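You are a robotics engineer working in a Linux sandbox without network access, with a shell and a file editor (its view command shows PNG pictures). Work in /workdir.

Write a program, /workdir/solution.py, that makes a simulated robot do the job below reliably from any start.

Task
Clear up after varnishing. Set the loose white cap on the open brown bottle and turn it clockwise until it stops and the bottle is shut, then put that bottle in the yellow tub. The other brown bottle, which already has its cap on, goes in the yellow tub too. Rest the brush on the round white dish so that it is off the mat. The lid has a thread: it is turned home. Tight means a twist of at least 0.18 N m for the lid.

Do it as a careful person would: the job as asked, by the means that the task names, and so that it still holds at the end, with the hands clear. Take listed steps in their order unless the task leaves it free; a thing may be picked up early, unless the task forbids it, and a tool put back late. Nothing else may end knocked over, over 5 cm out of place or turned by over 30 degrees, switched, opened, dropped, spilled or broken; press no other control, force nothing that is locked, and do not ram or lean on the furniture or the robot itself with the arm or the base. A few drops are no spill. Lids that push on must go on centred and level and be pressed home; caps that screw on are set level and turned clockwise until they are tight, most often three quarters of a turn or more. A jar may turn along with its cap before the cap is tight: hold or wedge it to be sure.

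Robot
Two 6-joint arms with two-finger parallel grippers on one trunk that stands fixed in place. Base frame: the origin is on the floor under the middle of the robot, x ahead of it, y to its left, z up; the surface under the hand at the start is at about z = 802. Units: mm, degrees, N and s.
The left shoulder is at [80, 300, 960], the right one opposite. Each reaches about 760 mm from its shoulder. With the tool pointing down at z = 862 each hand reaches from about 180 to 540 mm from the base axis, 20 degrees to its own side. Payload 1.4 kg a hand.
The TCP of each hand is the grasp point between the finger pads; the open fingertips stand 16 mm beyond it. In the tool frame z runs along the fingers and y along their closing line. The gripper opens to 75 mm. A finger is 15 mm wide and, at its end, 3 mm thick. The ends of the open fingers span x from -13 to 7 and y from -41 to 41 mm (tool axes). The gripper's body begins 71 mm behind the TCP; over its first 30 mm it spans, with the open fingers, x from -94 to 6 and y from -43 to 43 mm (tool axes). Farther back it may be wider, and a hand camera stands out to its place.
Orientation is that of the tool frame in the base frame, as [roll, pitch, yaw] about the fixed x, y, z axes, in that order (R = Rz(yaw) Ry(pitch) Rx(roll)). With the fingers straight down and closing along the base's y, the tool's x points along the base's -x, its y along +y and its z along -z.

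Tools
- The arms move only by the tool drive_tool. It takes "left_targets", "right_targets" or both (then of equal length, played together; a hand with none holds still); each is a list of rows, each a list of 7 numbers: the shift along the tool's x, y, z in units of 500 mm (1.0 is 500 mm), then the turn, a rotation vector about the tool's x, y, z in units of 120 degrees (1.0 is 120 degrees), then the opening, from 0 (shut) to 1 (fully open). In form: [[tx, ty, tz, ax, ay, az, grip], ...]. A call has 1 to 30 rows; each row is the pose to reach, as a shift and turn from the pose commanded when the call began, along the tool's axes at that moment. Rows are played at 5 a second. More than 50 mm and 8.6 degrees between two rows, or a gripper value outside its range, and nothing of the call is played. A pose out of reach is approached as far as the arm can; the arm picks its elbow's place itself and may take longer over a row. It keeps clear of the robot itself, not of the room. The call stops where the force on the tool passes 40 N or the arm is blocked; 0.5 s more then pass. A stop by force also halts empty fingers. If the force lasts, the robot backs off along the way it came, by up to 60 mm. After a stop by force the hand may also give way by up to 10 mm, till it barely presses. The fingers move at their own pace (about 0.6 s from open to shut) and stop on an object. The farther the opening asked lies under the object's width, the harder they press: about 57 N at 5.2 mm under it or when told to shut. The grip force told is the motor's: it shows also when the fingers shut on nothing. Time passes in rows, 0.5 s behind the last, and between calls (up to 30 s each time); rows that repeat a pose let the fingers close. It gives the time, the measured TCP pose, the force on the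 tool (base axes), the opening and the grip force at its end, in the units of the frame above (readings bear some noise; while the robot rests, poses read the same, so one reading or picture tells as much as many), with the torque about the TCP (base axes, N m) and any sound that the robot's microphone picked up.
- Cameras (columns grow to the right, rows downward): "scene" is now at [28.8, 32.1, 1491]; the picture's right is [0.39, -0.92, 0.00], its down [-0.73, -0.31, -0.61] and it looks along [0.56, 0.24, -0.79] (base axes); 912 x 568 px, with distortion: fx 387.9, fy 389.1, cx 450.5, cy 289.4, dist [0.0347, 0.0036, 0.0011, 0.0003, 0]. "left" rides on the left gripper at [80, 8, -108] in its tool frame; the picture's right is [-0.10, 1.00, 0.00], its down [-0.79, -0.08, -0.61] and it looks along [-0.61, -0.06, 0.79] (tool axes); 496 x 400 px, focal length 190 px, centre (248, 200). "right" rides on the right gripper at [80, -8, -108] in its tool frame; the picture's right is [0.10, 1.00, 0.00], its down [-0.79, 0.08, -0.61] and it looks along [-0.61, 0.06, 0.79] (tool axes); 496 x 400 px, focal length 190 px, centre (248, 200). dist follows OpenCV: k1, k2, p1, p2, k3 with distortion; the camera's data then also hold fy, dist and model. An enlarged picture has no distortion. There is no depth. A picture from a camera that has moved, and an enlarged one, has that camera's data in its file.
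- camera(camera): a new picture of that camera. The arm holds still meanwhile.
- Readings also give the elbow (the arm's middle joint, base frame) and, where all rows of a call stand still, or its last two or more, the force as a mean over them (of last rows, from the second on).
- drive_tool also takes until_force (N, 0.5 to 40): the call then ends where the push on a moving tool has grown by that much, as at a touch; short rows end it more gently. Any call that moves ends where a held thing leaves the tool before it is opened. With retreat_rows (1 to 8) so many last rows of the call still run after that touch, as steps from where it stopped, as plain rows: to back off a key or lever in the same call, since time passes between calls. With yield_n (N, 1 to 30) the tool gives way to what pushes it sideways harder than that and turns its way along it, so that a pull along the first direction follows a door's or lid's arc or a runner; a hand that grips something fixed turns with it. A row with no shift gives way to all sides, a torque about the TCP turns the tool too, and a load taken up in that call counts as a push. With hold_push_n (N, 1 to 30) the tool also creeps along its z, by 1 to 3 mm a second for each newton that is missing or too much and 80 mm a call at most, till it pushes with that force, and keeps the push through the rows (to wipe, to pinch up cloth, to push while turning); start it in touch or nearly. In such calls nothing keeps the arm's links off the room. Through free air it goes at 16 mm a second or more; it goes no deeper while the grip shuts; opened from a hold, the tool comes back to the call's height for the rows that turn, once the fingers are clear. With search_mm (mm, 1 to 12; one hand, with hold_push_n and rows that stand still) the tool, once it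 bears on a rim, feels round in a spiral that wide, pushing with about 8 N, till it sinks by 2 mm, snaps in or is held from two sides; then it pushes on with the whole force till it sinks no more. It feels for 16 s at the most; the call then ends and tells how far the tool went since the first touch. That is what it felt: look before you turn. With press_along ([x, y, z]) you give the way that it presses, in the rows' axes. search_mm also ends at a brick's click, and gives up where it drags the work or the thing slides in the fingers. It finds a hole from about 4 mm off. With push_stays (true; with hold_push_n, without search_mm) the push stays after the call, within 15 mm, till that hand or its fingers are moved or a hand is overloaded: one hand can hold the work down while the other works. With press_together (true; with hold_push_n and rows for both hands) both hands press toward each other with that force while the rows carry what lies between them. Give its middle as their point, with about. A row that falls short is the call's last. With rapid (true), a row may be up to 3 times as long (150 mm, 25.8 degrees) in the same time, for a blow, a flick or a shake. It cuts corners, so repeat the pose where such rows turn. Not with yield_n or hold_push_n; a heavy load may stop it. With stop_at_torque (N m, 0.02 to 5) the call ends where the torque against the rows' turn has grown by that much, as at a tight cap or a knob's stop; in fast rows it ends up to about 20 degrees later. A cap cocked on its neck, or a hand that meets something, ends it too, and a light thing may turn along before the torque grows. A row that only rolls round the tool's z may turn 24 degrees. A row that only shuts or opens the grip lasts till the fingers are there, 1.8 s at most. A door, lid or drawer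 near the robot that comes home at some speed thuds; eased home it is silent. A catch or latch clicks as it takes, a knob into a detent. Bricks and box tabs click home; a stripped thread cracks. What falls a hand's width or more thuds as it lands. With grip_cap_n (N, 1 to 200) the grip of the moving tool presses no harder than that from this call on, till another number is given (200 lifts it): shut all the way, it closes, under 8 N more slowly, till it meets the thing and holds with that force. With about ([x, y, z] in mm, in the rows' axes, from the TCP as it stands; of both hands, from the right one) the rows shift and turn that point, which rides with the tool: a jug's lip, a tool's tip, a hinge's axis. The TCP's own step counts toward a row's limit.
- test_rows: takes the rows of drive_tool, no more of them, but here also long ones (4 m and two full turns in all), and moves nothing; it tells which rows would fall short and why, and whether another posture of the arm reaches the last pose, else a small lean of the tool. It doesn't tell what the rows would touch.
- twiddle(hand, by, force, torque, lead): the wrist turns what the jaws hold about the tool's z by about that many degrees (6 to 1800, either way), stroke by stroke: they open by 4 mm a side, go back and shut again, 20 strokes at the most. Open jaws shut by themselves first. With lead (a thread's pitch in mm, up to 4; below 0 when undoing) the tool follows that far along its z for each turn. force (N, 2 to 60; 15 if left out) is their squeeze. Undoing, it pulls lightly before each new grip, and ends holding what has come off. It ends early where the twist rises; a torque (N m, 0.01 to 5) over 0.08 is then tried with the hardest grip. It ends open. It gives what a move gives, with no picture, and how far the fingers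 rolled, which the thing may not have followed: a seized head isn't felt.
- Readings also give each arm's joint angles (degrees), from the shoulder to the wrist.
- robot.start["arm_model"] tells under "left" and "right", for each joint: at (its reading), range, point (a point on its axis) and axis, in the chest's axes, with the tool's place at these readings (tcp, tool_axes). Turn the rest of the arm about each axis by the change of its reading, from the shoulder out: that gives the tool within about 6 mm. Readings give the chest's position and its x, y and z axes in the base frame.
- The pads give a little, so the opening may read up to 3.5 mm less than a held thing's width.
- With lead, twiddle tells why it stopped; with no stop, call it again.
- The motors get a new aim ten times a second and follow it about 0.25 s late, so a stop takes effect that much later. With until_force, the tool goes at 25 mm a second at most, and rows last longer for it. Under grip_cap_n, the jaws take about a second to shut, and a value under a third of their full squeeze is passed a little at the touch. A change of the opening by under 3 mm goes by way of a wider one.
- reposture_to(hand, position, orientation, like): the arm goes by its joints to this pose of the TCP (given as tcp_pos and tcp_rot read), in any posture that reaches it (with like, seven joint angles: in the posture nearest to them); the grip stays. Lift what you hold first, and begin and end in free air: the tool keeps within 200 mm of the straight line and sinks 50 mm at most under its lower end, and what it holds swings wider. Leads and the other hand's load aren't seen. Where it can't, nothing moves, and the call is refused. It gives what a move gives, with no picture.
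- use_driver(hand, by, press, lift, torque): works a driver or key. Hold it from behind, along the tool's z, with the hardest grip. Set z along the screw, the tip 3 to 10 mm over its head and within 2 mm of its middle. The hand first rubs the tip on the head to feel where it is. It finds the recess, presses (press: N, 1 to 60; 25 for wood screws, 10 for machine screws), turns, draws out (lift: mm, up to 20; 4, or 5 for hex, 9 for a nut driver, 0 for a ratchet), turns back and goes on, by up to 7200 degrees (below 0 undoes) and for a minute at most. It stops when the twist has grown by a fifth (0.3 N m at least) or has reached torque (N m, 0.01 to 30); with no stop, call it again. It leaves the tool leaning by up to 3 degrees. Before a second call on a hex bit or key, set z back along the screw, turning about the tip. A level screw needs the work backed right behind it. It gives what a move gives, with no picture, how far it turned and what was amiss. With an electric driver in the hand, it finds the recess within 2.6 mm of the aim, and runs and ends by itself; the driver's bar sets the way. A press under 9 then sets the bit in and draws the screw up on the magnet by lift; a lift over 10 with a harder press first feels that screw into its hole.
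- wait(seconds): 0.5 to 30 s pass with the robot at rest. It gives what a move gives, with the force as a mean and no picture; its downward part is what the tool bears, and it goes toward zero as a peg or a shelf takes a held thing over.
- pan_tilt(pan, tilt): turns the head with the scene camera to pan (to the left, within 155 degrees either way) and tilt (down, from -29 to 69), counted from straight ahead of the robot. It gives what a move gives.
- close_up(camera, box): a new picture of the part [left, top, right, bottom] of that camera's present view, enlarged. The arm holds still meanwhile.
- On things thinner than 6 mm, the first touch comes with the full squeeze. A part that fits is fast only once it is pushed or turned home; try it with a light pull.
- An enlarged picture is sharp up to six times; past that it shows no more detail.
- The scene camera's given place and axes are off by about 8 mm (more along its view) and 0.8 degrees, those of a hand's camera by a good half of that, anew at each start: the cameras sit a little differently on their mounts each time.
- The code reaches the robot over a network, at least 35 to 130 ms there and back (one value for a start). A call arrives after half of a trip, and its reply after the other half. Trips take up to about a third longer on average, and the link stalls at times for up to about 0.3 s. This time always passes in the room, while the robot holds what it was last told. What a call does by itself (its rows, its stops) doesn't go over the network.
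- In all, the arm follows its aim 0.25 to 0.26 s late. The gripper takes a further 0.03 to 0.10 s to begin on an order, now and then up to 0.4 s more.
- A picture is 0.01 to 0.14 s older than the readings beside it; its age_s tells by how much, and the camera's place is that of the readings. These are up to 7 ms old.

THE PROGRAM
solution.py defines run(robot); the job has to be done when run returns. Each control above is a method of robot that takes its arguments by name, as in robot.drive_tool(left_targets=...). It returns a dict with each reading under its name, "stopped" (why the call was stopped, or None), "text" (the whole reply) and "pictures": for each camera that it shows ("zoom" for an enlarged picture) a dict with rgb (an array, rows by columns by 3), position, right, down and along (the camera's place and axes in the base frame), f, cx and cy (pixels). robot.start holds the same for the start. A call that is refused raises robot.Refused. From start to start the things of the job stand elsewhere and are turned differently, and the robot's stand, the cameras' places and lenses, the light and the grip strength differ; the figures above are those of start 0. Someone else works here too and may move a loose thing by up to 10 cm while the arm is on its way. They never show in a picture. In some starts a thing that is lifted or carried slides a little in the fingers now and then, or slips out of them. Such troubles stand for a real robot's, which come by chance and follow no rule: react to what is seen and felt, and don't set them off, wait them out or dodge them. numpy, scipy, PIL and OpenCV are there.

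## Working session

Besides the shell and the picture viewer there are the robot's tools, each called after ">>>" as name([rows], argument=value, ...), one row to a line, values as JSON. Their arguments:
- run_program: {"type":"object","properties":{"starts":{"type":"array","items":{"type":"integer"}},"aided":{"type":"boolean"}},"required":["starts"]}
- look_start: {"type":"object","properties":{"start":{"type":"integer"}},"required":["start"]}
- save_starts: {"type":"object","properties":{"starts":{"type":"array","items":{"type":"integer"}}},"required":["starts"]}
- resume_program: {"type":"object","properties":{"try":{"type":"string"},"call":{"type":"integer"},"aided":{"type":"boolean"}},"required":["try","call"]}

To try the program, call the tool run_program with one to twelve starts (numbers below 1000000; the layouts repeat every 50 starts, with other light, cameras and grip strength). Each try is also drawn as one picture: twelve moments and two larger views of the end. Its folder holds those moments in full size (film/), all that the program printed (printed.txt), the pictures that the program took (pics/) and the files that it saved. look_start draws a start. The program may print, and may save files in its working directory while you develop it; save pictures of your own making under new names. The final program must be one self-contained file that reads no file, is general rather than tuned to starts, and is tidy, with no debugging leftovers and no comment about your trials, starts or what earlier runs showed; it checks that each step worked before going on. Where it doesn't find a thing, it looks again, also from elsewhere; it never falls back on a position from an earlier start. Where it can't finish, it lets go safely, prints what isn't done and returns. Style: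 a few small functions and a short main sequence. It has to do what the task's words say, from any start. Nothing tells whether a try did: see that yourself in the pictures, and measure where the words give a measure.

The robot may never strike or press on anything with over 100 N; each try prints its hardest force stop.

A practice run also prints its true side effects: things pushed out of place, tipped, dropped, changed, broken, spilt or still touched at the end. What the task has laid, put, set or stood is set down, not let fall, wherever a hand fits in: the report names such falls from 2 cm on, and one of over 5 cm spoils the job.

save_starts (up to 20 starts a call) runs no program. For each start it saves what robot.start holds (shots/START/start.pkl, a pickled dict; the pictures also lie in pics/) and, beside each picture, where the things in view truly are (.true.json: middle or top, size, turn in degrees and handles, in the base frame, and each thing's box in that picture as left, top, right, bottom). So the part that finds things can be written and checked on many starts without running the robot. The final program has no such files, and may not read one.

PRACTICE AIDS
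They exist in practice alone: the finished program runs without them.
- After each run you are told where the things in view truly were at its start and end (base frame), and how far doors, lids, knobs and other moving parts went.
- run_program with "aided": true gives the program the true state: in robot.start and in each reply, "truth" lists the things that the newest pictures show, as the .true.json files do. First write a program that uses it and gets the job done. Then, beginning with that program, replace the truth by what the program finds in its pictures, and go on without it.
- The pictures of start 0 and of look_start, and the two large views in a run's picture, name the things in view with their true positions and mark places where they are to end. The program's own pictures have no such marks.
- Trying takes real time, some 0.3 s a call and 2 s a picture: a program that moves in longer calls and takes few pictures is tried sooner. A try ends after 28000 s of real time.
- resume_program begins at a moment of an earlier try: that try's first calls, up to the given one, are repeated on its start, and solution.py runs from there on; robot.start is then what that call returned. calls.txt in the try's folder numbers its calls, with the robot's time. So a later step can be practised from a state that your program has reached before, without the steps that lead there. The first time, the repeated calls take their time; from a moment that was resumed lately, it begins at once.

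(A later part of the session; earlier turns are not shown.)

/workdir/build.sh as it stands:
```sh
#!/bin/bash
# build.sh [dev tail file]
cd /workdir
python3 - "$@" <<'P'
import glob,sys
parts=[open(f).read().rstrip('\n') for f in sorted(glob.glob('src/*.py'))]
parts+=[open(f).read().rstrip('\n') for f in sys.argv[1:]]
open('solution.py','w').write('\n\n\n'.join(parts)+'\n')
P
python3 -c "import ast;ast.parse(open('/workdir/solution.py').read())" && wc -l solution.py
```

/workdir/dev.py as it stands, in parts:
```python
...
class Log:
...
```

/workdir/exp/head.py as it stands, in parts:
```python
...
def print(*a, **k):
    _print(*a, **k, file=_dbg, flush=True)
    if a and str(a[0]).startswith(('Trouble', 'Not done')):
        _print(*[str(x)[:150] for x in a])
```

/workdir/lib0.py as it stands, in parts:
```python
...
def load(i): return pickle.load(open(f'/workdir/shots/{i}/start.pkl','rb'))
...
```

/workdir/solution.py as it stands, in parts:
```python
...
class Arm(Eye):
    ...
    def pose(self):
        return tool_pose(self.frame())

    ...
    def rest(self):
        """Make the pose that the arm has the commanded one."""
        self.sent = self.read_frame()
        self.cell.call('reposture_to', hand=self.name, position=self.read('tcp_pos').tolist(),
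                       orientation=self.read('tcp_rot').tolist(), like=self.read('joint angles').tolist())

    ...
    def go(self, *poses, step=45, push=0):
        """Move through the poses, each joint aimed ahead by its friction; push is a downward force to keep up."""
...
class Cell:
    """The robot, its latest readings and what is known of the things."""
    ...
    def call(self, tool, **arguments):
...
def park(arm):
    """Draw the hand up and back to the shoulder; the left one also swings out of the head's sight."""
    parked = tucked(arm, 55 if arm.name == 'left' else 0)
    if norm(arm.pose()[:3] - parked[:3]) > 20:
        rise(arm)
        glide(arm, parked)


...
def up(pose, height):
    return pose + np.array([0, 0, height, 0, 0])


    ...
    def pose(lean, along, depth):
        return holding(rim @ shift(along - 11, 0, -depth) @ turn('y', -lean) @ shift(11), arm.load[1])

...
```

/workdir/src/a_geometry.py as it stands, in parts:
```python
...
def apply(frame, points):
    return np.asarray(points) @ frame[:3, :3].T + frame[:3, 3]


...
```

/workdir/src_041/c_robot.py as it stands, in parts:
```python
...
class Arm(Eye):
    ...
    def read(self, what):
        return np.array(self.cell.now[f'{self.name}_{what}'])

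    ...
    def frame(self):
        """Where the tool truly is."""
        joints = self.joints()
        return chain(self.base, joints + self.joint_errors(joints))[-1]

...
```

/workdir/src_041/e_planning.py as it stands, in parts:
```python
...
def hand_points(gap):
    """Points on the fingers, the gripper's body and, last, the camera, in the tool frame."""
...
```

>>> run_program(starts=[135,136,137,138,139,150,151,152,153,154,155,156])

```text
start 135: the program ran to its end; ended at 391 s after 256 calls; force stops 0; side effects: none; picture: runs/043_start135/film.png
truly, at the start (base frame, mm): varnish bottle middle [420.0, -146.0, 839.0], turned 143.0 degrees; yellow parts tub middle [553.0, 14.0, 829.0], turned -96.0 degrees; varnish bottle middle [283.0, 30.0, 835.0], turned -90.0 degrees; glue brush middle [278.0, 149.0, 808.0], turned 5.0 degrees; glue dish middle [521.0, 255.0, 816.0], turned 101.0 degrees; lid middle [403.0, -210.0, 807.0], turned -90.0 degrees; long spacer block middle [520.0, -486.0, 825.0], turned -90.0 degrees; lid middle [283.0, 30.0, 867.0], turned -90.0 degrees; taped riser block middle [552.0, 612.0, 881.0], turned -90.0 degrees
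truly, at the end (base frame, mm): varnish bottle middle [527.0, -19.0, 843.0], turned 130.0 degrees; yellow parts tub middle [553.0, 14.0, 829.0], turned -96.0 degrees; varnish bottle middle [565.0, 49.0, 839.0], turned -6.0 degrees; glue brush middle [511.0, 255.0, 835.0], turned 0.0 degrees; glue dish middle [521.0, 255.0, 816.0], turned 101.0 degrees; long spacer block middle [520.0, -486.0, 825.0], turned -90.0 degrees; lid middle [527.0, -19.0, 879.0], turned -14.0 degrees; taped riser block middle [552.0, 612.0, 881.0], turned -90.0 degrees; short stop block middle [535.0, 688.0, 980.0], turned -110.0 degrees

start 136: the program ran to its end; ended at 423 s after 273 calls; force stops 0; side effects: none; picture: runs/043_start136/film.png
truly, at the start (base frame, mm): varnish bottle middle [457.0, -222.0, 839.0], turned -161.0 degrees; yellow parts tub middle [629.0, -236.0, 829.0], turned -67.0 degrees; varnish bottle middle [460.0, -111.0, 835.0], turned -90.0 degrees; glue brush middle [368.0, 36.0, 808.0], turned -176.0 degrees; glue dish middle [570.0, 119.0, 816.0], turned -90.0 degrees; lid middle [460.0, -111.0, 867.0], turned -90.0 degrees; lid middle [580.0, -351.0, 807.0], turned -90.0 degrees; taped riser block middle [652.0, 662.0, 881.0], turned -90.0 degrees
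truly, at the end (base frame, mm): varnish bottle middle [621.0, -199.0, 843.0], turned 175.0 degrees; yellow parts tub middle [629.0, -236.0, 829.0], turned -67.0 degrees; varnish bottle middle [620.0, -272.0, 839.0], turned -142.0 degrees; glue brush middle [575.0, 118.0, 836.0], turned 165.0 degrees; glue dish middle [570.0, 119.0, 816.0], turned -90.0 degrees; lid middle [620.0, -272.0, 871.0], turned -142.0 degrees; lid middle [621.0, -199.0, 879.0], turned 36.0 degrees; long spacer block middle [620.0, -436.0, 825.0], turned -90.0 degrees

start 137: the program ran to its end; ended at 390 s after 239 calls; force stops 0; side effects: none; picture: runs/043_start137/film.png
truly, at the start (base frame, mm): varnish bottle middle [346.0, -198.0, 839.0], turned 44.0 degrees; yellow parts tub middle [564.0, 43.0, 829.0], turned -143.0 degrees; varnish bottle middle [329.0, 80.0, 835.0], turned -90.0 degrees; glue brush middle [278.0, 235.0, 808.0], turned -100.0 degrees; glue dish middle [526.0, 258.0, 816.0], turned 122.0 degrees; lid middle [449.0, -160.0, 807.0], turned -90.0 degrees; long spacer block middle [570.0, -436.0, 825.0], turned -90.0 degrees; lid middle [329.0, 80.0, 867.0], turned -90.0 degrees; taped riser block middle [602.0, 662.0, 881.0], turned -90.0 degrees
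truly, at the end (base frame, mm): varnish bottle middle [543.0, 8.0, 843.0], turned 44.0 degrees; yellow parts tub middle [564.0, 43.0, 829.0], turned -143.0 degrees; varnish bottle middle [573.0, 77.0, 839.0], turned -129.0 degrees; glue brush middle [514.0, 259.0, 835.0], turned 1.0 degrees; glue dish middle [526.0, 258.0, 816.0], turned 122.0 degrees; long spacer block middle [570.0, -436.0, 825.0], turned -90.0 degrees; lid middle [543.0, 8.0, 880.0], turned 47.0 degrees

start 138: the program ran to its end; ended at 400 s after 249 calls; force stops 0; side effects: none; picture: runs/043_start138/film.png
truly, at the start (base frame, mm): varnish bottle middle [428.0, -234.0, 839.0], turned -167.0 degrees; yellow parts tub middle [490.0, -78.0, 829.0], turned -12.0 degrees; varnish bottle middle [360.0, -17.0, 835.0], turned -90.0 degrees; glue brush middle [278.0, 128.0, 808.0], turned -45.0 degrees; glue dish middle [469.0, 249.0, 816.0], turned 174.0 degrees; lid middle [480.0, -257.0, 807.0], turned -90.0 degrees; long spacer block middle [520.0, -436.0, 825.0], turned -90.0 degrees; lid middle [360.0, -17.0, 867.0], turned -90.0 degrees; taped riser block middle [552.0, 662.0, 881.0], turned -90.0 degrees
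truly, at the end (base frame, mm): varnish bottle middle [455.0, -61.0, 843.0], turned -177.0 degrees; yellow parts tub middle [490.0, -78.0, 829.0], turned -12.0 degrees; varnish bottle middle [511.0, -105.0, 839.0], turned -88.0 degrees; glue brush middle [459.0, 252.0, 835.0], turned -14.0 degrees; glue dish middle [469.0, 249.0, 816.0], turned 174.0 degrees; lid middle [455.0, -61.0, 879.0], turned 50.0 degrees; lid middle [511.0, -105.0, 871.0], turned -88.0 degrees; long spacer block middle [520.0, -436.0, 825.0], turned -90.0 degrees

start 139: the program ran to its end; ended at 445 s after 274 calls; force stops 0; side effects: none; picture: runs/043_start139/film.png
truly, at the start (base frame, mm): varnish bottle middle [587.0, -280.0, 839.0], turned -90.0 degrees; yellow parts tub middle [799.0, -123.0, 829.0], turned -24.0 degrees; varnish bottle middle [527.0, -120.0, 835.0], turned -90.0 degrees; glue brush middle [434.0, 32.0, 808.0], turned 158.0 degrees; glue dish middle [616.0, 236.0, 816.0], turned -127.0 degrees; lid middle [527.0, -120.0, 867.0], turned -90.0 degrees; lid middle [647.0, -360.0, 807.0], turned -90.0 degrees; taped riser block middle [552.0, 462.0, 881.0], turned -90.0 degrees; short stop block middle [535.0, 538.0, 980.0], turned -110.0 degrees; long spacer block middle [520.0, -636.0, 825.0], turned -90.0 degrees
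truly, at the end (base frame, mm): varnish bottle middle [755.0, -100.0, 843.0], turned -77.0 degrees; yellow parts tub middle [778.0, -125.0, 829.0], turned -24.0 degrees; varnish bottle middle [782.0, -153.0, 839.0], turned -55.0 degrees; glue brush middle [616.0, 237.0, 836.0], turned -179.0 degrees; glue dish middle [616.0, 236.0, 816.0], turned -127.0 degrees; short stop block middle [535.0, 538.0, 980.0], turned -110.0 degrees; taped riser block middle [552.0, 462.0, 881.0], turned -90.0 degrees

start 150: the program ran to its end; ended at 399 s after 242 calls; force stops 0; side effects: none; picture: runs/043_start150/film.png
truly, at the start (base frame, mm): varnish bottle middle [390.0, 131.0, 839.0], turned 77.0 degrees; yellow parts tub middle [634.0, 196.0, 829.0], turned 53.0 degrees; varnish bottle middle [410.0, 244.0, 835.0], turned -90.0 degrees; glue brush middle [384.0, 379.0, 808.0], turned 50.0 degrees; glue dish middle [592.0, 465.0, 816.0], turned 127.0 degrees; lid middle [410.0, 244.0, 867.0], turned -90.0 degrees; lid middle [530.0, 4.0, 807.0], turned -90.0 degrees; taped riser block middle [602.0, 662.0, 881.0], turned -90.0 degrees
truly, at the end (base frame, mm): varnish bottle middle [603.0, 174.0, 843.0], turned 62.0 degrees; yellow parts tub middle [634.0, 196.0, 829.0], turned 53.0 degrees; varnish bottle middle [632.0, 233.0, 839.0], turned -156.0 degrees; glue brush middle [584.0, 454.0, 835.0], turned 42.0 degrees; glue dish middle [592.0, 465.0, 816.0], turned 127.0 degrees; long spacer block middle [570.0, -436.0, 825.0], turned -90.0 degrees

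start 151: the program ran to its end; ended at 526 s after 313 calls; force stops 0; side effects: none; picture: runs/043_start151/film.png
truly, at the start (base frame, mm): varnish bottle middle [527.0, -55.0, 839.0], turned 125.0 degrees; yellow parts tub middle [789.0, 136.0, 829.0], turned -114.0 degrees; varnish bottle middle [550.0, 30.0, 835.0], turned -90.0 degrees; glue brush middle [476.0, 218.0, 808.0], turned 56.0 degrees; glue dish middle [681.0, 307.0, 816.0], turned 152.0 degrees; long spacer block middle [620.0, -486.0, 825.0], turned -90.0 degrees; lid middle [670.0, -210.0, 807.0], turned -90.0 degrees; lid middle [550.0, 30.0, 867.0], turned -90.0 degrees; taped riser block middle [652.0, 612.0, 881.0], turned -90.0 degrees
truly, at the end (base frame, mm): varnish bottle middle [740.0, 119.0, 843.0], turned 120.0 degrees; yellow parts tub middle [773.0, 140.0, 829.0], turned -121.0 degrees; varnish bottle middle [771.0, 175.0, 839.0], turned -76.0 degrees; glue brush middle [663.0, 303.0, 835.0], turned 14.0 degrees; glue dish middle [681.0, 307.0, 816.0], turned 152.0 degrees

start 152: the program ran to its end; ended at 390 s after 243 calls; force stops 0; side effects: none; picture: runs/043_start152/film.png
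truly, at the start (base frame, mm): varnish bottle middle [457.0, -110.0, 839.0], turned -72.0 degrees; yellow parts tub middle [728.0, 36.0, 829.0], turned 86.0 degrees; varnish bottle middle [460.0, 86.0, 835.0], turned -90.0 degrees; glue brush middle [437.0, 229.0, 808.0], turned -69.0 degrees; glue dish middle [624.0, 237.0, 816.0], turned -108.0 degrees; lid middle [460.0, 86.0, 867.0], turned -90.0 degrees; lid middle [580.0, -154.0, 807.0], turned -90.0 degrees; long spacer block middle [620.0, -486.0, 825.0], turned -90.0 degrees; taped riser block middle [652.0, 612.0, 881.0], turned -90.0 degrees
truly, at the end (base frame, mm): varnish bottle middle [708.0, 4.0, 843.0], turned -80.0 degrees; yellow parts tub middle [728.0, 36.0, 829.0], turned 86.0 degrees; varnish bottle middle [712.0, 72.0, 839.0], turned -122.0 degrees; glue brush middle [613.0, 238.0, 835.0], turned -1.0 degrees; glue dish middle [624.0, 237.0, 816.0], turned -108.0 degrees

start 153: the program ran to its end; ended at 430 s after 262 calls; force stops 0; side effects: none; picture: runs/043_start153/film.png
truly, at the start (base frame, mm): varnish bottle middle [485.0, -122.0, 839.0], turned 95.0 degrees; yellow parts tub middle [703.0, 24.0, 829.0], turned -68.0 degrees; varnish bottle middle [491.0, -20.0, 835.0], turned -90.0 degrees; glue brush middle [503.0, 110.0, 808.0], turned 120.0 degrees; glue dish middle [714.0, 217.0, 816.0], turned -67.0 degrees; lid middle [611.0, -260.0, 807.0], turned -90.0 degrees; lid middle [491.0, -20.0, 867.0], turned -90.0 degrees; taped riser block middle [752.0, 562.0, 881.0], turned -90.0 degrees
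truly, at the end (base frame, mm): varnish bottle middle [694.0, -11.0, 843.0], turned 77.0 degrees; yellow parts tub middle [703.0, 24.0, 829.0], turned -68.0 degrees; varnish bottle middle [694.0, 64.0, 839.0], turned -82.0 degrees; glue brush middle [717.0, 218.0, 836.0], turned 179.0 degrees; glue dish middle [714.0, 217.0, 816.0], turned -67.0 degrees

start 154: the program ran to its end; ended at 320 s after 299 calls; force stops 0; side effects: none; picture: runs/043_start154/film.png
truly, at the start (base frame, mm): varnish bottle middle [450.0, 44.0, 839.0], turned 18.0 degrees; yellow parts tub middle [588.0, 73.0, 829.0], turned 171.0 degrees; varnish bottle middle [410.0, 116.0, 835.0], turned -90.0 degrees; glue brush middle [342.0, 218.0, 808.0], turned -97.0 degrees; glue dish middle [660.0, 297.0, 816.0], turned 70.0 degrees; lid middle [410.0, 116.0, 867.0], turned -90.0 degrees; lid middle [530.0, -124.0, 807.0], turned -90.0 degrees; long spacer block middle [570.0, -486.0, 825.0], turned -90.0 degrees; taped riser block middle [602.0, 612.0, 881.0], turned -90.0 degrees
truly, at the end (base frame, mm): varnish bottle middle [404.0, 58.0, 821.0], turned 74.0 degrees; yellow parts tub middle [588.0, 73.0, 829.0], turned 171.0 degrees; varnish bottle middle [550.0, 60.0, 839.0], turned -99.0 degrees; glue brush middle [652.0, 300.0, 836.0], turned 1.0 degrees; glue dish middle [660.0, 297.0, 816.0], turned 70.0 degrees; lid middle [530.0, -124.0, 807.0], turned -90.0 degrees; long spacer block middle [570.0, -486.0, 825.0], turned -90.0 degrees
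Trouble: no hand can get at the fallen open bottle
Trouble: no hand can get at the fallen open bottle
Trouble: no hand can get at the fallen open bottle
Trouble: no hand can get at the fallen open bottle
Trouble: no hand can get at the fallen open bottle
Trouble: the open bottle is not to be found
Trouble: the open bottle is not to be found
Trouble: the open bottle is not to be found
Trouble: the open bottle is not to be found
Trouble: the open bottle is not to be found
Trouble: the capped bottle is not to be found
Trouble: the capped bottle is not to be found
Trouble: the capped bottle is not to be found
Trouble: the capped bottle is not to be found
Trouble: the capped bottle is not to be found
Not done: the fallen open bottle belongs at the tub.
Not done: the cap belongs at the open bottle.
Not done: the capped bottle belongs at the tub.

start 155: the program ran to its end; ended at 393 s after 243 calls; force stops 0; side effects: none; picture: runs/043_start155/film.png
truly, at the start (base frame, mm): varnish bottle middle [326.0, -129.0, 839.0], turned -63.0 degrees; yellow parts tub middle [523.0, 69.0, 829.0], turned -88.0 degrees; varnish bottle middle [352.0, 30.0, 835.0], turned -90.0 degrees; glue brush middle [376.0, 226.0, 808.0], turned -137.0 degrees; glue dish middle [576.0, 272.0, 816.0], turned -140.0 degrees; lid middle [472.0, -210.0, 807.0], turned -90.0 degrees; long spacer block middle [570.0, -486.0, 825.0], turned -90.0 degrees; lid middle [352.0, 30.0, 867.0], turned -90.0 degrees; taped riser block middle [602.0, 612.0, 881.0], turned -90.0 degrees; short stop block middle [585.0, 688.0, 980.0], turned -110.0 degrees
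truly, at the end (base frame, mm): varnish bottle middle [503.0, 32.0, 843.0], turned -49.0 degrees; yellow parts tub middle [523.0, 69.0, 829.0], turned -88.0 degrees; varnish bottle middle [532.0, 105.0, 839.0], turned -74.0 degrees; glue brush middle [585.0, 273.0, 835.0], turned -180.0 degrees; glue dish middle [576.0, 272.0, 816.0], turned -139.0 degrees; long spacer block middle [570.0, -486.0, 825.0], turned -90.0 degrees; lid middle [503.0, 32.0, 879.0], turned 60.0 degrees

start 156: the program ran to its end; ended at 421 s after 254 calls; force stops 0; side effects: none; picture: runs/043_start156/film.png
truly, at the start (base frame, mm): varnish bottle middle [537.0, -171.0, 839.0], turned 17.0 degrees; yellow parts tub middle [639.0, -25.0, 829.0], turned 82.0 degrees; varnish bottle middle [460.0, -49.0, 835.0], turned -90.0 degrees; glue brush middle [491.0, 121.0, 808.0], turned -30.0 degrees; glue dish middle [649.0, 232.0, 816.0], turned 131.0 degrees; lid middle [580.0, -289.0, 807.0], turned -90.0 degrees; lid middle [460.0, -49.0, 867.0], turned -90.0 degrees; long spacer block middle [620.0, -486.0, 825.0], turned -90.0 degrees; taped riser block middle [652.0, 612.0, 881.0], turned -90.0 degrees
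truly, at the end (base frame, mm): varnish bottle middle [644.0, -61.0, 843.0], turned -6.0 degrees; yellow parts tub middle [639.0, -25.0, 829.0], turned 82.0 degrees; varnish bottle middle [623.0, 12.0, 839.0], turned -67.0 degrees; glue brush middle [623.0, 232.0, 835.0], turned -1.0 degrees; glue dish middle [649.0, 232.0, 816.0], turned 131.0 degrees
```

View /workdir/runs/043_start154/film.png

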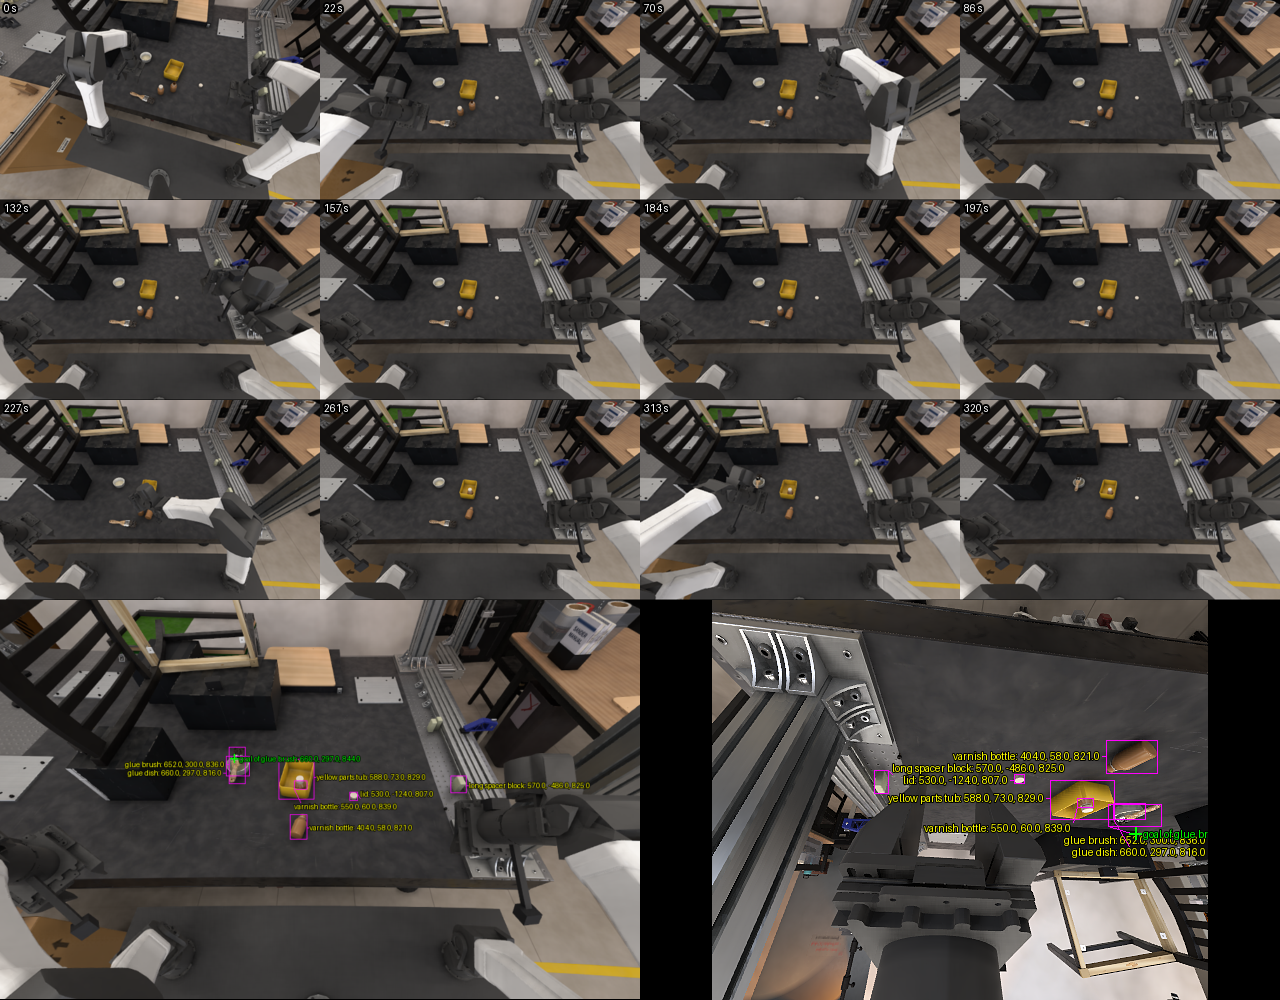

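```bash
cd /workdir && ls runs/043_start154 runs/043_start154/pics | head -150 | tr '\n' ' '; head -80 runs/043_start154/calls.txt | tr '\n' ';'
```

```text
runs/043_start154: calls.txt film film.png pics printed.txt solution.py  runs/043_start154/pics: 000_left.json 000_left.png 000_right.json 000_right.png 000_scene.json 000_scene.png 011_scene.json 011_scene.png 012_zoom.json 012_zoom.png 013_zoom.json 013_zoom.png 014_zoom.json 014_zoom.png 015_zoom.json 015_zoom.png 016_zoom.json 016_zoom.png 017_zoom.json 017_zoom.png 021_zoom.json 021_zoom.png 024_zoom.json 024_zoom.png 026_left.json 026_left.png 029_left.json 029_left.png 032_left.json 032_left.png 034_left.json 034_left.png 040_zoom.json 040_zoom.png 042_right.json 042_right.png 045_right.json 045_right.png 048_right.json 048_right.png 050_right.json 050_right.png 053_scene.json 053_scene.png 054_scene.json 054_scene.png 055_zoom.json 055_zoom.png 056_zoom.json 056_zoom.png 057_zoom.json 057_zoom.png 058_zoom.json 058_zoom.png 059_zoom.json 059_zoom.png 060_zoom.json 060_zoom.png 061_zoom.json 061_zoom.png 065_zoom.json 065_zoom.png 068_zoom.json 068_zoom.png 070_left.json 070_left.png 073_left.json 073_left.png 076_left.json 076_left.png 078_left.json 078_left.png 084_zoom.json 084_zoom.png 086_right.json 086_right.png 089_right.json 089_right.png 090_zoom.json 090_zoom.png 092_right.json 092_right.png 095_right.json 095_right.png 097_scene.json 097_scene.png 098_scene.json 098_scene.png 099_zoom.json 099_zoom.png 100_zoom.json 100_zoom.png 101_zoom.json 101_zoom.png 102_zoom.json 102_zoom.png 103_zoom.json 103_zoom.png 104_zoom.json 104_zoom.png 105_zoom.json 105_zoom.png 108_scene.json 108_scene.png 109_zoom.json 109_zoom.png 110_zoom.json 110_zoom.png 111_zoom.json 111_zoom.png 112_zoom.json 112_zoom.png 113_zoom.json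 113_zoom.png 114_zoom.json 114_zoom.png 117_scene.json 117_scene.png 118_zoom.json 118_zoom.png 119_zoom.json 119_zoom.png 120_zoom.json 120_zoom.png 121_zoom.json 121_zoom.png 122_zoom.json 122_zoom.png 123_zoom.json 123_zoom.png 126_scene.json 126_scene.png 127_zoom.json 127_zoom.png 128_zoom.json 128_zoom.png 129_zoom.json 129_zoom.png 130_zoom.json 130_zoom.png 131_zoom.json 1 0.8 s reposture_to;2 2.4 s drive_tool;3 5.0 s drive_tool;4 5.7 s reposture_to;5 7.3 s drive_tool;6 9.9 s drive_tool;7 13.9 s drive_tool;8 15.2 s pan_tilt;9 15.2 s camera;10 15.4 s close_up;11 15.8 s close_up;12 16.2 s close_up;13 16.5 s close_up;14 17.2 s close_up;15 17.7 s close_up;16 22.2 s drive_tool;17 26.6 s drive_tool;18 26.6 s close_up;19 28.3 s drive_tool;20 28.4 s close_up;21 32.6 s drive_tool;22 32.6 s camera;23 36.4 s drive_tool;24 36.5 s camera;25 42.4 s drive_tool;26 42.4 s camera;27 46.8 s drive_tool;28 46.9 s camera;29 51.8 s drive_tool;30 56.4 s drive_tool;31 61.4 s drive_tool;32 61.5 s close_up;33 65.9 s drive_tool;34 66.0 s camera;35 69.9 s drive_tool;36 69.9 s camera;37 75.8 s drive_tool;38 75.9 s camera;39 79.8 s drive_tool;40 79.9 s camera;41 85.3 s drive_tool;42 85.4 s camera;43 85.5 s camera;44 85.7 s close_up;45 86.2 s close_up;46 86.5 s close_up;47 86.8 s close_up;48 87.1 s close_up;49 87.9 s close_up;50 88.2 s close_up;51 92.8 s drive_tool;52 97.2 s drive_tool;53 97.2 s close_up;54 98.9 s drive_tool;55 98.9 s close_up;56 103.2 s drive_tool;57 103.2 s camera;58 107.2 s drive_tool;59 107.2 s camera;60 113.1 s drive_tool;61 113.2 s camera;62 117.1 s drive_tool;63 117.2 s camera;64 121.9 s drive_tool;65 126.5 s drive_tool;66 131.9 s drive_tool;67 132.0 s close_up;68 136.4 s drive_tool;69 136.5 s camera;70 140.5 s drive_tool;71 140.8 s camera;72 141.1 s close_up;73 146.9 s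 drive_tool;74 147.0 s camera;75 151.0 s drive_tool;76 151.1 s camera;77 156.6 s drive_tool;78 156.7 s camera;79 156.9 s camera;80 157.1 s close_up;
```

```bash
cd /workdir && cat exp/e_replay.py; python3 - <<'E'
import cv2, numpy as np, json
d='runs/043_start154/pics/'
ims=[]
for n in ['026_left','029_left','032_left','034_left','042_right','045_right','048_right','050_right']:
    im=cv2.imread(d+n+'.png'); j=json.load(open(d+n+'.json'))
    cv2.putText(im,n+' '+str(np.round(j['position'])),(5,20),0,0.6,(0,255,255),2); ims.append(im)
cv2.imwrite('v/a.png',np.vstack([np.hstack(ims[:4]),np.hstack(ims[4:])]))
E
```

```text
def run(robot):
    L = dev.readlog('/workdir/runs/037_start109')
    robot = dev.Log(robot)
    cell = Cell(robot)
    load_state(cell, '/workdir/runs/037_start109/stock0.pkl')
    arm = cell.arms[0]
    rows = np.array(L[50][2]['right_targets'])
    frames = [np.eye(4)] + [nudge(r[:6] * np.repeat([500, 120], 3)) for r in rows]
    for a, b in zip(frames, frames[1:]):
        r = cell.call('drive_tool', right_targets=[[*(as_change(inv(a) @ b) / np.repeat([500, 120], 3)).tolist(), rows[0][6]]])
        print(r['clock'], arm.pose(), [(t['centre'], t['tilt'], t['yaw']) for t in r['truth'] if t['name'] == 'varnish bottle' and t['size'][2] > 70], [l for l in r['text'].split('\n') if 'heard' in l])
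```

View /workdir/v/a.png

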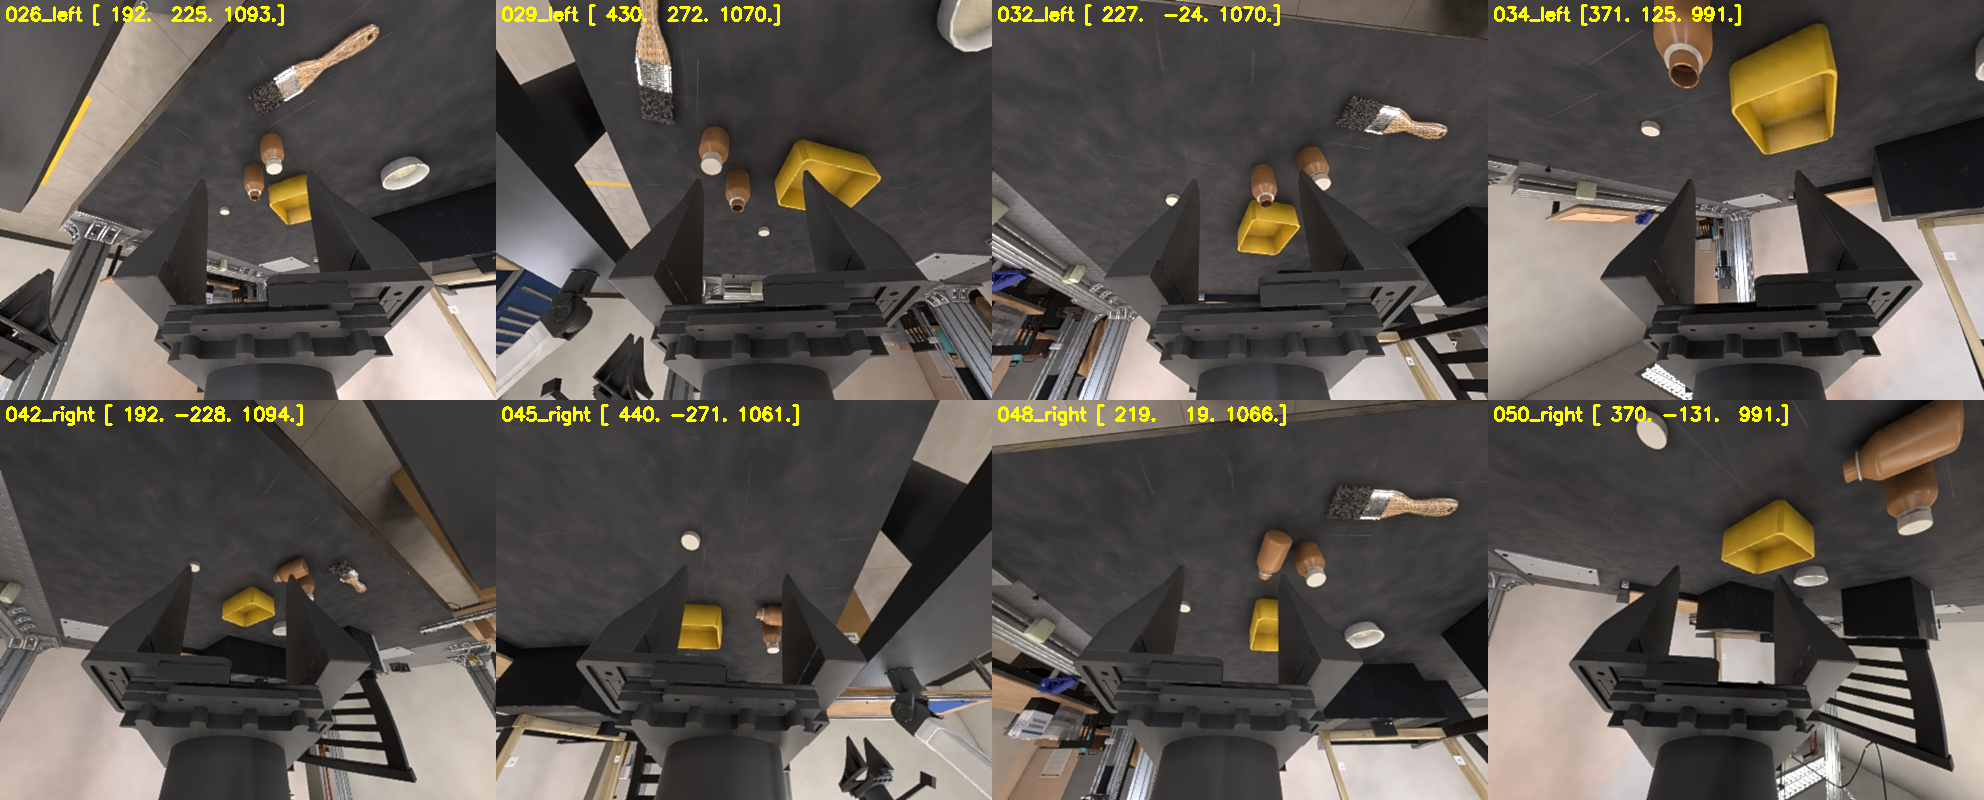

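```bash
cd /workdir && cp solution.py final_043.py && cat > exp/e_replay2.py <<'E'
def run(robot):
    robot = dev.Log(robot)
    cell = Cell(robot)
    def tell(r):
        print(r.get('clock'), cell.arms[1].pose(), [(t['centre'], t['tilt'], t['yaw']) for t in r.get('truth', []) if t['name'] == 'varnish bottle' and t['size'][2] > 70], [l for l in r['text'].split('\n') if 'heard' in l or 'sound' in l])
    tell(robot.start)
    for _ in range(8):
        tell(cell.call('camera', camera='left'))
        tell(cell.call('wait', seconds=0.5))
    arm = cell.arms[1]
    arm.rest()
    for _ in range(6):
        arm.go(up(arm.pose(), 15), step=20)
        tell(cell.call('camera', camera='left'))
    park(arm)
    tell(cell.call('camera', camera='scene'))
    cell.call('wait', seconds=10)
    tell(cell.call('camera', camera='scene'))
E
./build.sh exp/head.py exp/e_replay2.py
```

```text
1620 solution.py
```

>>> resume_program(try="043_start154", call=28, aided=true)

```text
start 154: the program ran to its end; ended at 86 s after 34 calls; force stops 0; side effects: none; picture: runs/044_start154/film.png
truly, at the start (base frame, mm): varnish bottle middle [450.0, 44.0, 839.0], turned 18.0 degrees; yellow parts tub middle [588.0, 73.0, 829.0], turned 171.0 degrees; varnish bottle middle [410.0, 116.0, 835.0], turned -90.0 degrees; glue brush middle [342.0, 218.0, 808.0], turned -97.0 degrees; glue dish middle [660.0, 297.0, 816.0], turned 70.0 degrees; lid middle [410.0, 116.0, 867.0], turned -90.0 degrees; lid middle [530.0, -124.0, 807.0], turned -90.0 degrees; long spacer block middle [570.0, -486.0, 825.0], turned -90.0 degrees; taped riser block middle [602.0, 612.0, 881.0], turned -90.0 degrees
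truly, at the end (base frame, mm): varnish bottle middle [450.0, 44.0, 839.0], turned 18.0 degrees; yellow parts tub middle [588.0, 73.0, 829.0], turned 171.0 degrees; varnish bottle middle [410.0, 116.0, 835.0], turned -90.0 degrees; glue brush middle [342.0, 218.0, 808.0], turned -97.0 degrees; glue dish middle [660.0, 297.0, 816.0], turned 70.0 degrees; lid middle [530.0, -124.0, 807.0], turned -90.0 degrees; long spacer block middle [570.0, -486.0, 825.0], turned -90.0 degrees; lid middle [410.0, 116.0, 867.0], turned -90.0 degrees
```

```bash
cd /workdir && cat runs/044_start154/dbg.txt
```

```text
46.9 [480.66  61.14 962.2  -27.13  41.86] [([450.0, 44.0, 839.0], 0, 18.0)] []
None [480.66  61.14 962.2  -27.13  41.86] [([450.0, 44.0, 839.0], 0, 18.0)] []
48.0 [480.66  61.14 962.2  -27.13  41.86] [([450.0, 44.0, 839.0], 0, 18.0)] []
None [480.66  61.14 962.2  -27.13  41.86] [([450.0, 44.0, 839.0], 0, 18.0)] []
49.2 [480.66  61.24 962.2  -27.13  41.86] [([450.0, 44.0, 839.0], 0, 18.0)] []
None [480.66  61.24 962.2  -27.13  41.86] [([450.0, 44.0, 839.0], 0, 18.0)] []
50.3 [480.66  61.24 962.2  -27.13  41.86] [([450.0, 44.0, 839.0], 0, 18.0)] []
None [480.66  61.24 962.2  -27.13  41.86] [([450.0, 44.0, 839.0], 0, 18.0)] []
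51.5 [480.66  61.34 962.2  -27.13  41.86] [([450.0, 44.0, 839.0], 0, 18.0)] []
None [480.66  61.34 962.2  -27.13  41.86] [([450.0, 44.0, 839.0], 0, 18.0)] []
52.6 [480.66  61.44 962.1  -27.13  41.86] [([450.0, 44.0, 839.0], 0, 18.0)] []
None [480.66  61.44 962.1  -27.13  41.86] [([450.0, 44.0, 839.0], 0, 18.0)] []
53.7 [480.66  61.44 962.1  -27.13  41.86] [([450.0, 44.0, 839.0], 0, 18.0)] []
None [480.66  61.44 962.1  -27.13  41.86] [([450.0, 44.0, 839.0], 0, 18.0)] []
54.9 [480.66  61.54 962.1  -27.03  41.86] [([450.0, 44.0, 839.0], 0, 18.0)] []
None [480.66  61.54 962.1  -27.03  41.86] [([450.0, 44.0, 839.0], 0, 18.0)] []
56.0 [480.56  61.54 962.1  -27.03  41.86] [([450.0, 44.0, 839.0], 0, 18.0)] []
None [478.56  60.5  975.02 -27.17  41.27] [([450.0, 44.0, 839.0], 0, 18.0)] []
None [477.95  60.85 987.22 -27.27  41.07] [([450.0, 44.0, 839.0], 0, 18.0)] []
None [477.34  61.4  999.24 -27.2   40.77] [([450.0, 44.0, 839.0], 0, 18.0)] []
None [ 477.43   62.14 1010.96  -27.17   40.67] [([450.0, 44.0, 839.0], 0, 18.0)] []
None [ 477.36   61.97 1025.1   -27.27   40.48] [([450.0, 44.0, 839.0], 0, 18.0)] []
None [ 476.87   61.81 1037.76  -27.2    40.28] [([450.0, 44.0, 839.0], 0, 18.0)] []
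None [ 163.36  446.47 1011.02   54.8    25.37] [([450.0, 44.0, 839.0], 0, 18.0)] []
None [ 163.06  446.37 1010.62   54.8    25.37] [([450.0, 44.0, 839.0], 0, 18.0)] []
```

```bash
cd /workdir && cat > exp/e_replay2.py <<'E'
def run(robot):
    robot = dev.Log(robot)
    cell = Cell(robot)
    def tell(r):
        print(r.get('clock'), cell.arms[1].pose(), [(t['centre'], t['tilt'], t['yaw']) for t in r.get('truth', []) if t['name'] == 'varnish bottle' and t['size'][2] > 70], [l for l in r['text'].split('\n') if 'heard' in l or 'sound' in l])
    print(robot.start['text'])
    tell(cell.call('camera', camera='scene'))
    cell.call('wait', seconds=5)
    tell(cell.call('camera', camera='scene'))
E
./build.sh exp/head.py exp/e_replay2.py
```

```text
1611 solution.py
```

>>> resume_program(try="043_start154", call=29, aided=true)

```text
start 154: the program ran to its end; ended at 58 s after 3 calls; force stops 0; side effects: none; picture: runs/045_start154/film.png
truly, at the start (base frame, mm): varnish bottle middle [450.0, 44.0, 839.0], turned 18.0 degrees; yellow parts tub middle [588.0, 73.0, 829.0], turned 171.0 degrees; varnish bottle middle [410.0, 116.0, 835.0], turned -90.0 degrees; glue brush middle [342.0, 218.0, 808.0], turned -97.0 degrees; glue dish middle [660.0, 297.0, 816.0], turned 70.0 degrees; lid middle [410.0, 116.0, 867.0], turned -90.0 degrees; lid middle [530.0, -124.0, 807.0], turned -90.0 degrees; long spacer block middle [570.0, -486.0, 825.0], turned -90.0 degrees; taped riser block middle [602.0, 612.0, 881.0], turned -90.0 degrees
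truly, at the end (base frame, mm): varnish bottle middle [404.0, 58.0, 821.0], turned 74.0 degrees; yellow parts tub middle [588.0, 73.0, 829.0], turned 171.0 degrees; varnish bottle middle [410.0, 116.0, 835.0], turned -90.0 degrees; glue brush middle [342.0, 218.0, 808.0], turned -97.0 degrees; glue dish middle [660.0, 297.0, 816.0], turned 70.0 degrees; lid middle [410.0, 116.0, 867.0], turned -90.0 degrees; lid middle [530.0, -124.0, 807.0], turned -90.0 degrees; long spacer block middle [570.0, -486.0, 825.0], turned -90.0 degrees
```

```bash
cd /workdir && cat runs/045_start154/dbg.txt
```

```text
clock: 51.8
left_tcp_pos: [243.1, 260.3, 1012.7]
left_tcp_rot: [179.7, 27.9, 169.0]
left_wrist_force: [-0.2, -0.1, 0.4]
left_wrist_torque: [0.02, -0.06, 0.02]
left_finger_gap: 75.0
left_gripper_force: 0.0
left_joint angles: [13.0, -34.3, 0.0, 122.5, 64.0, 91.3, 1.8]
left_elbow: [-66.0, 329.6, 1180.0]
right_tcp_pos: [242.3, -299.9, 1013.4]
right_tcp_rot: [179.8, 25.8, 179.5]
right_wrist_force: [0.8, -0.4, 0.2]
right_wrist_torque: [-0.01, -0.01, -0.02]
right_finger_gap: 75.0
right_gripper_force: 0.0
right_joint angles: [-0.1, -33.4, 0.0, 121.4, 66.2, 90.0, 0.4]
right_elbow: [-65.3, -300.5, 1179.6]
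left joints allow a turn about the tool's z of: [130.0, -130.0]
chest position: [0.0, 0.1, 959.9]
chest axes: [[1.0, 0.0, 0.0], [0.0, 1.0, 0.0], [0.0, 0.0, 1.0]]
head pan, tilt: [-0.1, 56.1]
None [ 240.25  260.95 1009.58  -10.86   27.05] [([404.0, 58.0, 821.0], 90, 74.0)] []
None [ 240.25  261.05 1009.49  -10.76   26.95] [([404.0, 58.0, 821.0], 90, 74.0)] []
```

```bash
cd /workdir && cat > exp/e_replay2.py <<'E'
def run(robot):
    robot = dev.Log(robot)
    cell = Cell(robot)
    arm = cell.arms[1]
    def tell(r):
        pts = apply(arm.frame(), hand_points(75))
        print(r.get('clock'), arm.pose(), 'lowest', pts[:, 2].min().round(), arm.read('wrist_force'), [(t['centre'], t['tilt'], t['yaw']) for t in r.get('truth', []) if t['name'] == 'varnish bottle' and t['size'][2] > 70], [l for l in r['text'].split('\n') if 'heard' in l or 'sound' in l])
    tell(robot.start)
    arm.rest()
    send = arm.send
    def slow(frames):
        for k in range(0, len(frames), 2):
            send(frames[k:k + 2])
            tell(cell.now)
    arm.send = slow
    park(arm)
    tell(cell.call('camera', camera='scene'))
E
./build.sh exp/head.py exp/e_replay2.py
```

```text
1619 solution.py
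```

>>> resume_program(try="043_start154", call=28, aided=true)

```text
start 154: the program ran to its end; ended at 68 s after 22 calls; force stops 0; side effects: none; picture: runs/046_start154/film.png
truly, at the start (base frame, mm): varnish bottle middle [450.0, 44.0, 839.0], turned 18.0 degrees; yellow parts tub middle [588.0, 73.0, 829.0], turned 171.0 degrees; varnish bottle middle [410.0, 116.0, 835.0], turned -90.0 degrees; glue brush middle [342.0, 218.0, 808.0], turned -97.0 degrees; glue dish middle [660.0, 297.0, 816.0], turned 70.0 degrees; lid middle [410.0, 116.0, 867.0], turned -90.0 degrees; lid middle [530.0, -124.0, 807.0], turned -90.0 degrees; long spacer block middle [570.0, -486.0, 825.0], turned -90.0 degrees; taped riser block middle [602.0, 612.0, 881.0], turned -90.0 degrees
truly, at the end (base frame, mm): varnish bottle middle [402.0, 60.0, 821.0], turned 77.0 degrees; yellow parts tub middle [588.0, 73.0, 829.0], turned 171.0 degrees; varnish bottle middle [410.0, 116.0, 835.0], turned -90.0 degrees; glue brush middle [342.0, 218.0, 808.0], turned -97.0 degrees; glue dish middle [660.0, 297.0, 816.0], turned 70.0 degrees; lid middle [530.0, -124.0, 807.0], turned -90.0 degrees; long spacer block middle [570.0, -486.0, 825.0], turned -90.0 degrees; lid middle [410.0, 116.0, 867.0], turned -90.0 degrees
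```

```bash
cd /workdir && cat runs/046_start154/dbg.txt
```

```text
46.9 [480.56  60.94 962.1  -27.13  41.86] lowest 945.0 [ 3.5 -1.5  1.2] [([450.0, 44.0, 839.0], 0, 18.0)] []
48.6 [478.37  60.96 960.06 -27.07  41.27] lowest 943.0 [-1.   1.5 -2. ] [([402.0, 60.0, 821.0], 90, 77.0)] []
49.6 [464.75  69.76 961.13 -27.37  40.48] lowest 944.0 [ 3.8 -3.6  1.7] [([402.0, 60.0, 821.0], 90, 77.0)] []
50.6 [427.99  90.42 970.58 -27.79  38.6 ] lowest 954.0 [ 4.4 -3.5  0.2] [([402.0, 60.0, 821.0], 90, 77.0)] []
51.6 [375.3  122.63 982.53 -28.12  35.33] lowest 965.0 [ 3.6 -3.7  2.1] [([402.0, 60.0, 821.0], 90, 77.0)] []
52.6 [312.26 158.97 993.38 -28.7   31.08] lowest 976.0 [ 3.9 -2.9  2.6] [([402.0, 60.0, 821.0], 90, 77.0)] []
53.6 [ 246.78  193.94 1005.88  -29.4    27.23] lowest 988.0 [0.1 2.  0.3] [([402.0, 60.0, 821.0], 90, 77.0)] []
54.6 [ 223.6   225.48 1010.52  -24.96   25.37] lowest 993.0 [ 0.7 -3.2  2.3] [([402.0, 60.0, 821.0], 90, 77.0)] []
55.6 [ 230.77  246.55 1009.92  -18.     25.27] lowest 992.0 [-0.1 -1.8  0. ] [([402.0, 60.0, 821.0], 90, 77.0)] []
56.6 [ 232.74  256.39 1010.43  -14.5    25.27] lowest 993.0 [-0.2  1.  -1. ] [([402.0, 60.0, 821.0], 90, 77.0)] []
57.6 [ 233.42  259.05 1010.03  -14.06   25.27] lowest 993.0 [ 0.6 -1.4  1.6] [([402.0, 60.0, 821.0], 90, 77.0)] []
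58.6 [ 233.52  260.33 1010.23  -13.36   25.27] lowest 993.0 [ 0.8 -0.9  2.4] [([402.0, 60.0, 821.0], 90, 77.0)] []
59.5 [ 235.39  269.98 1009.93  -10.1    25.27] lowest 992.0 [ 1.3 -2.   0.7] [([402.0, 60.0, 821.0], 90, 77.0)] []
60.5 [ 237.45  292.91 1010.03   -3.06   25.27] lowest 993.0 [ 0.4 -1.7  2.1] [([402.0, 60.0, 821.0], 90, 77.0)] []
61.5 [ 235.68  325.19 1010.23    7.7    25.27] lowest 993.0 [ 2.1 -0.2  2.6] [([402.0, 60.0, 821.0], 90, 77.0)] []
62.5 [ 225.65  364.17 1010.52   20.29   25.37] lowest 993.0 [1.3 0.3 1.3] [([402.0, 60.0, 821.0], 90, 77.0)] []
63.5 [ 208.34  399.21 1010.82   32.54   25.47] lowest 993.0 [ 0.5 -2.  -0.9] [([402.0, 60.0, 821.0], 90, 77.0)] []
64.5 [ 188.46  423.82 1010.92   43.     25.37] lowest 993.0 [ 1.  -2.4  0.7] [([402.0, 60.0, 821.0], 90, 77.0)] []
65.4 [ 172.02  438.58 1011.42   50.5    25.47] lowest 994.0 [2.6 0.2 2.3] [([402.0, 60.0, 821.0], 90, 77.0)] []
66.4 [ 162.77  445.56 1010.62   53.96   25.37] lowest 993.0 [ 0.6 -1.2  1.7] [([402.0, 60.0, 821.0], 90, 77.0)] []
67.5 [ 162.17  446.26 1010.23   54.4    25.17] lowest 993.0 [0.7 1.7 1.3] [([402.0, 60.0, 821.0], 90, 77.0)] []
None [ 162.17  446.26 1010.23   54.4    25.17] lowest 993.0 [0.7 1.7 1.3] [([402.0, 60.0, 821.0], 90, 77.0)] []
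```

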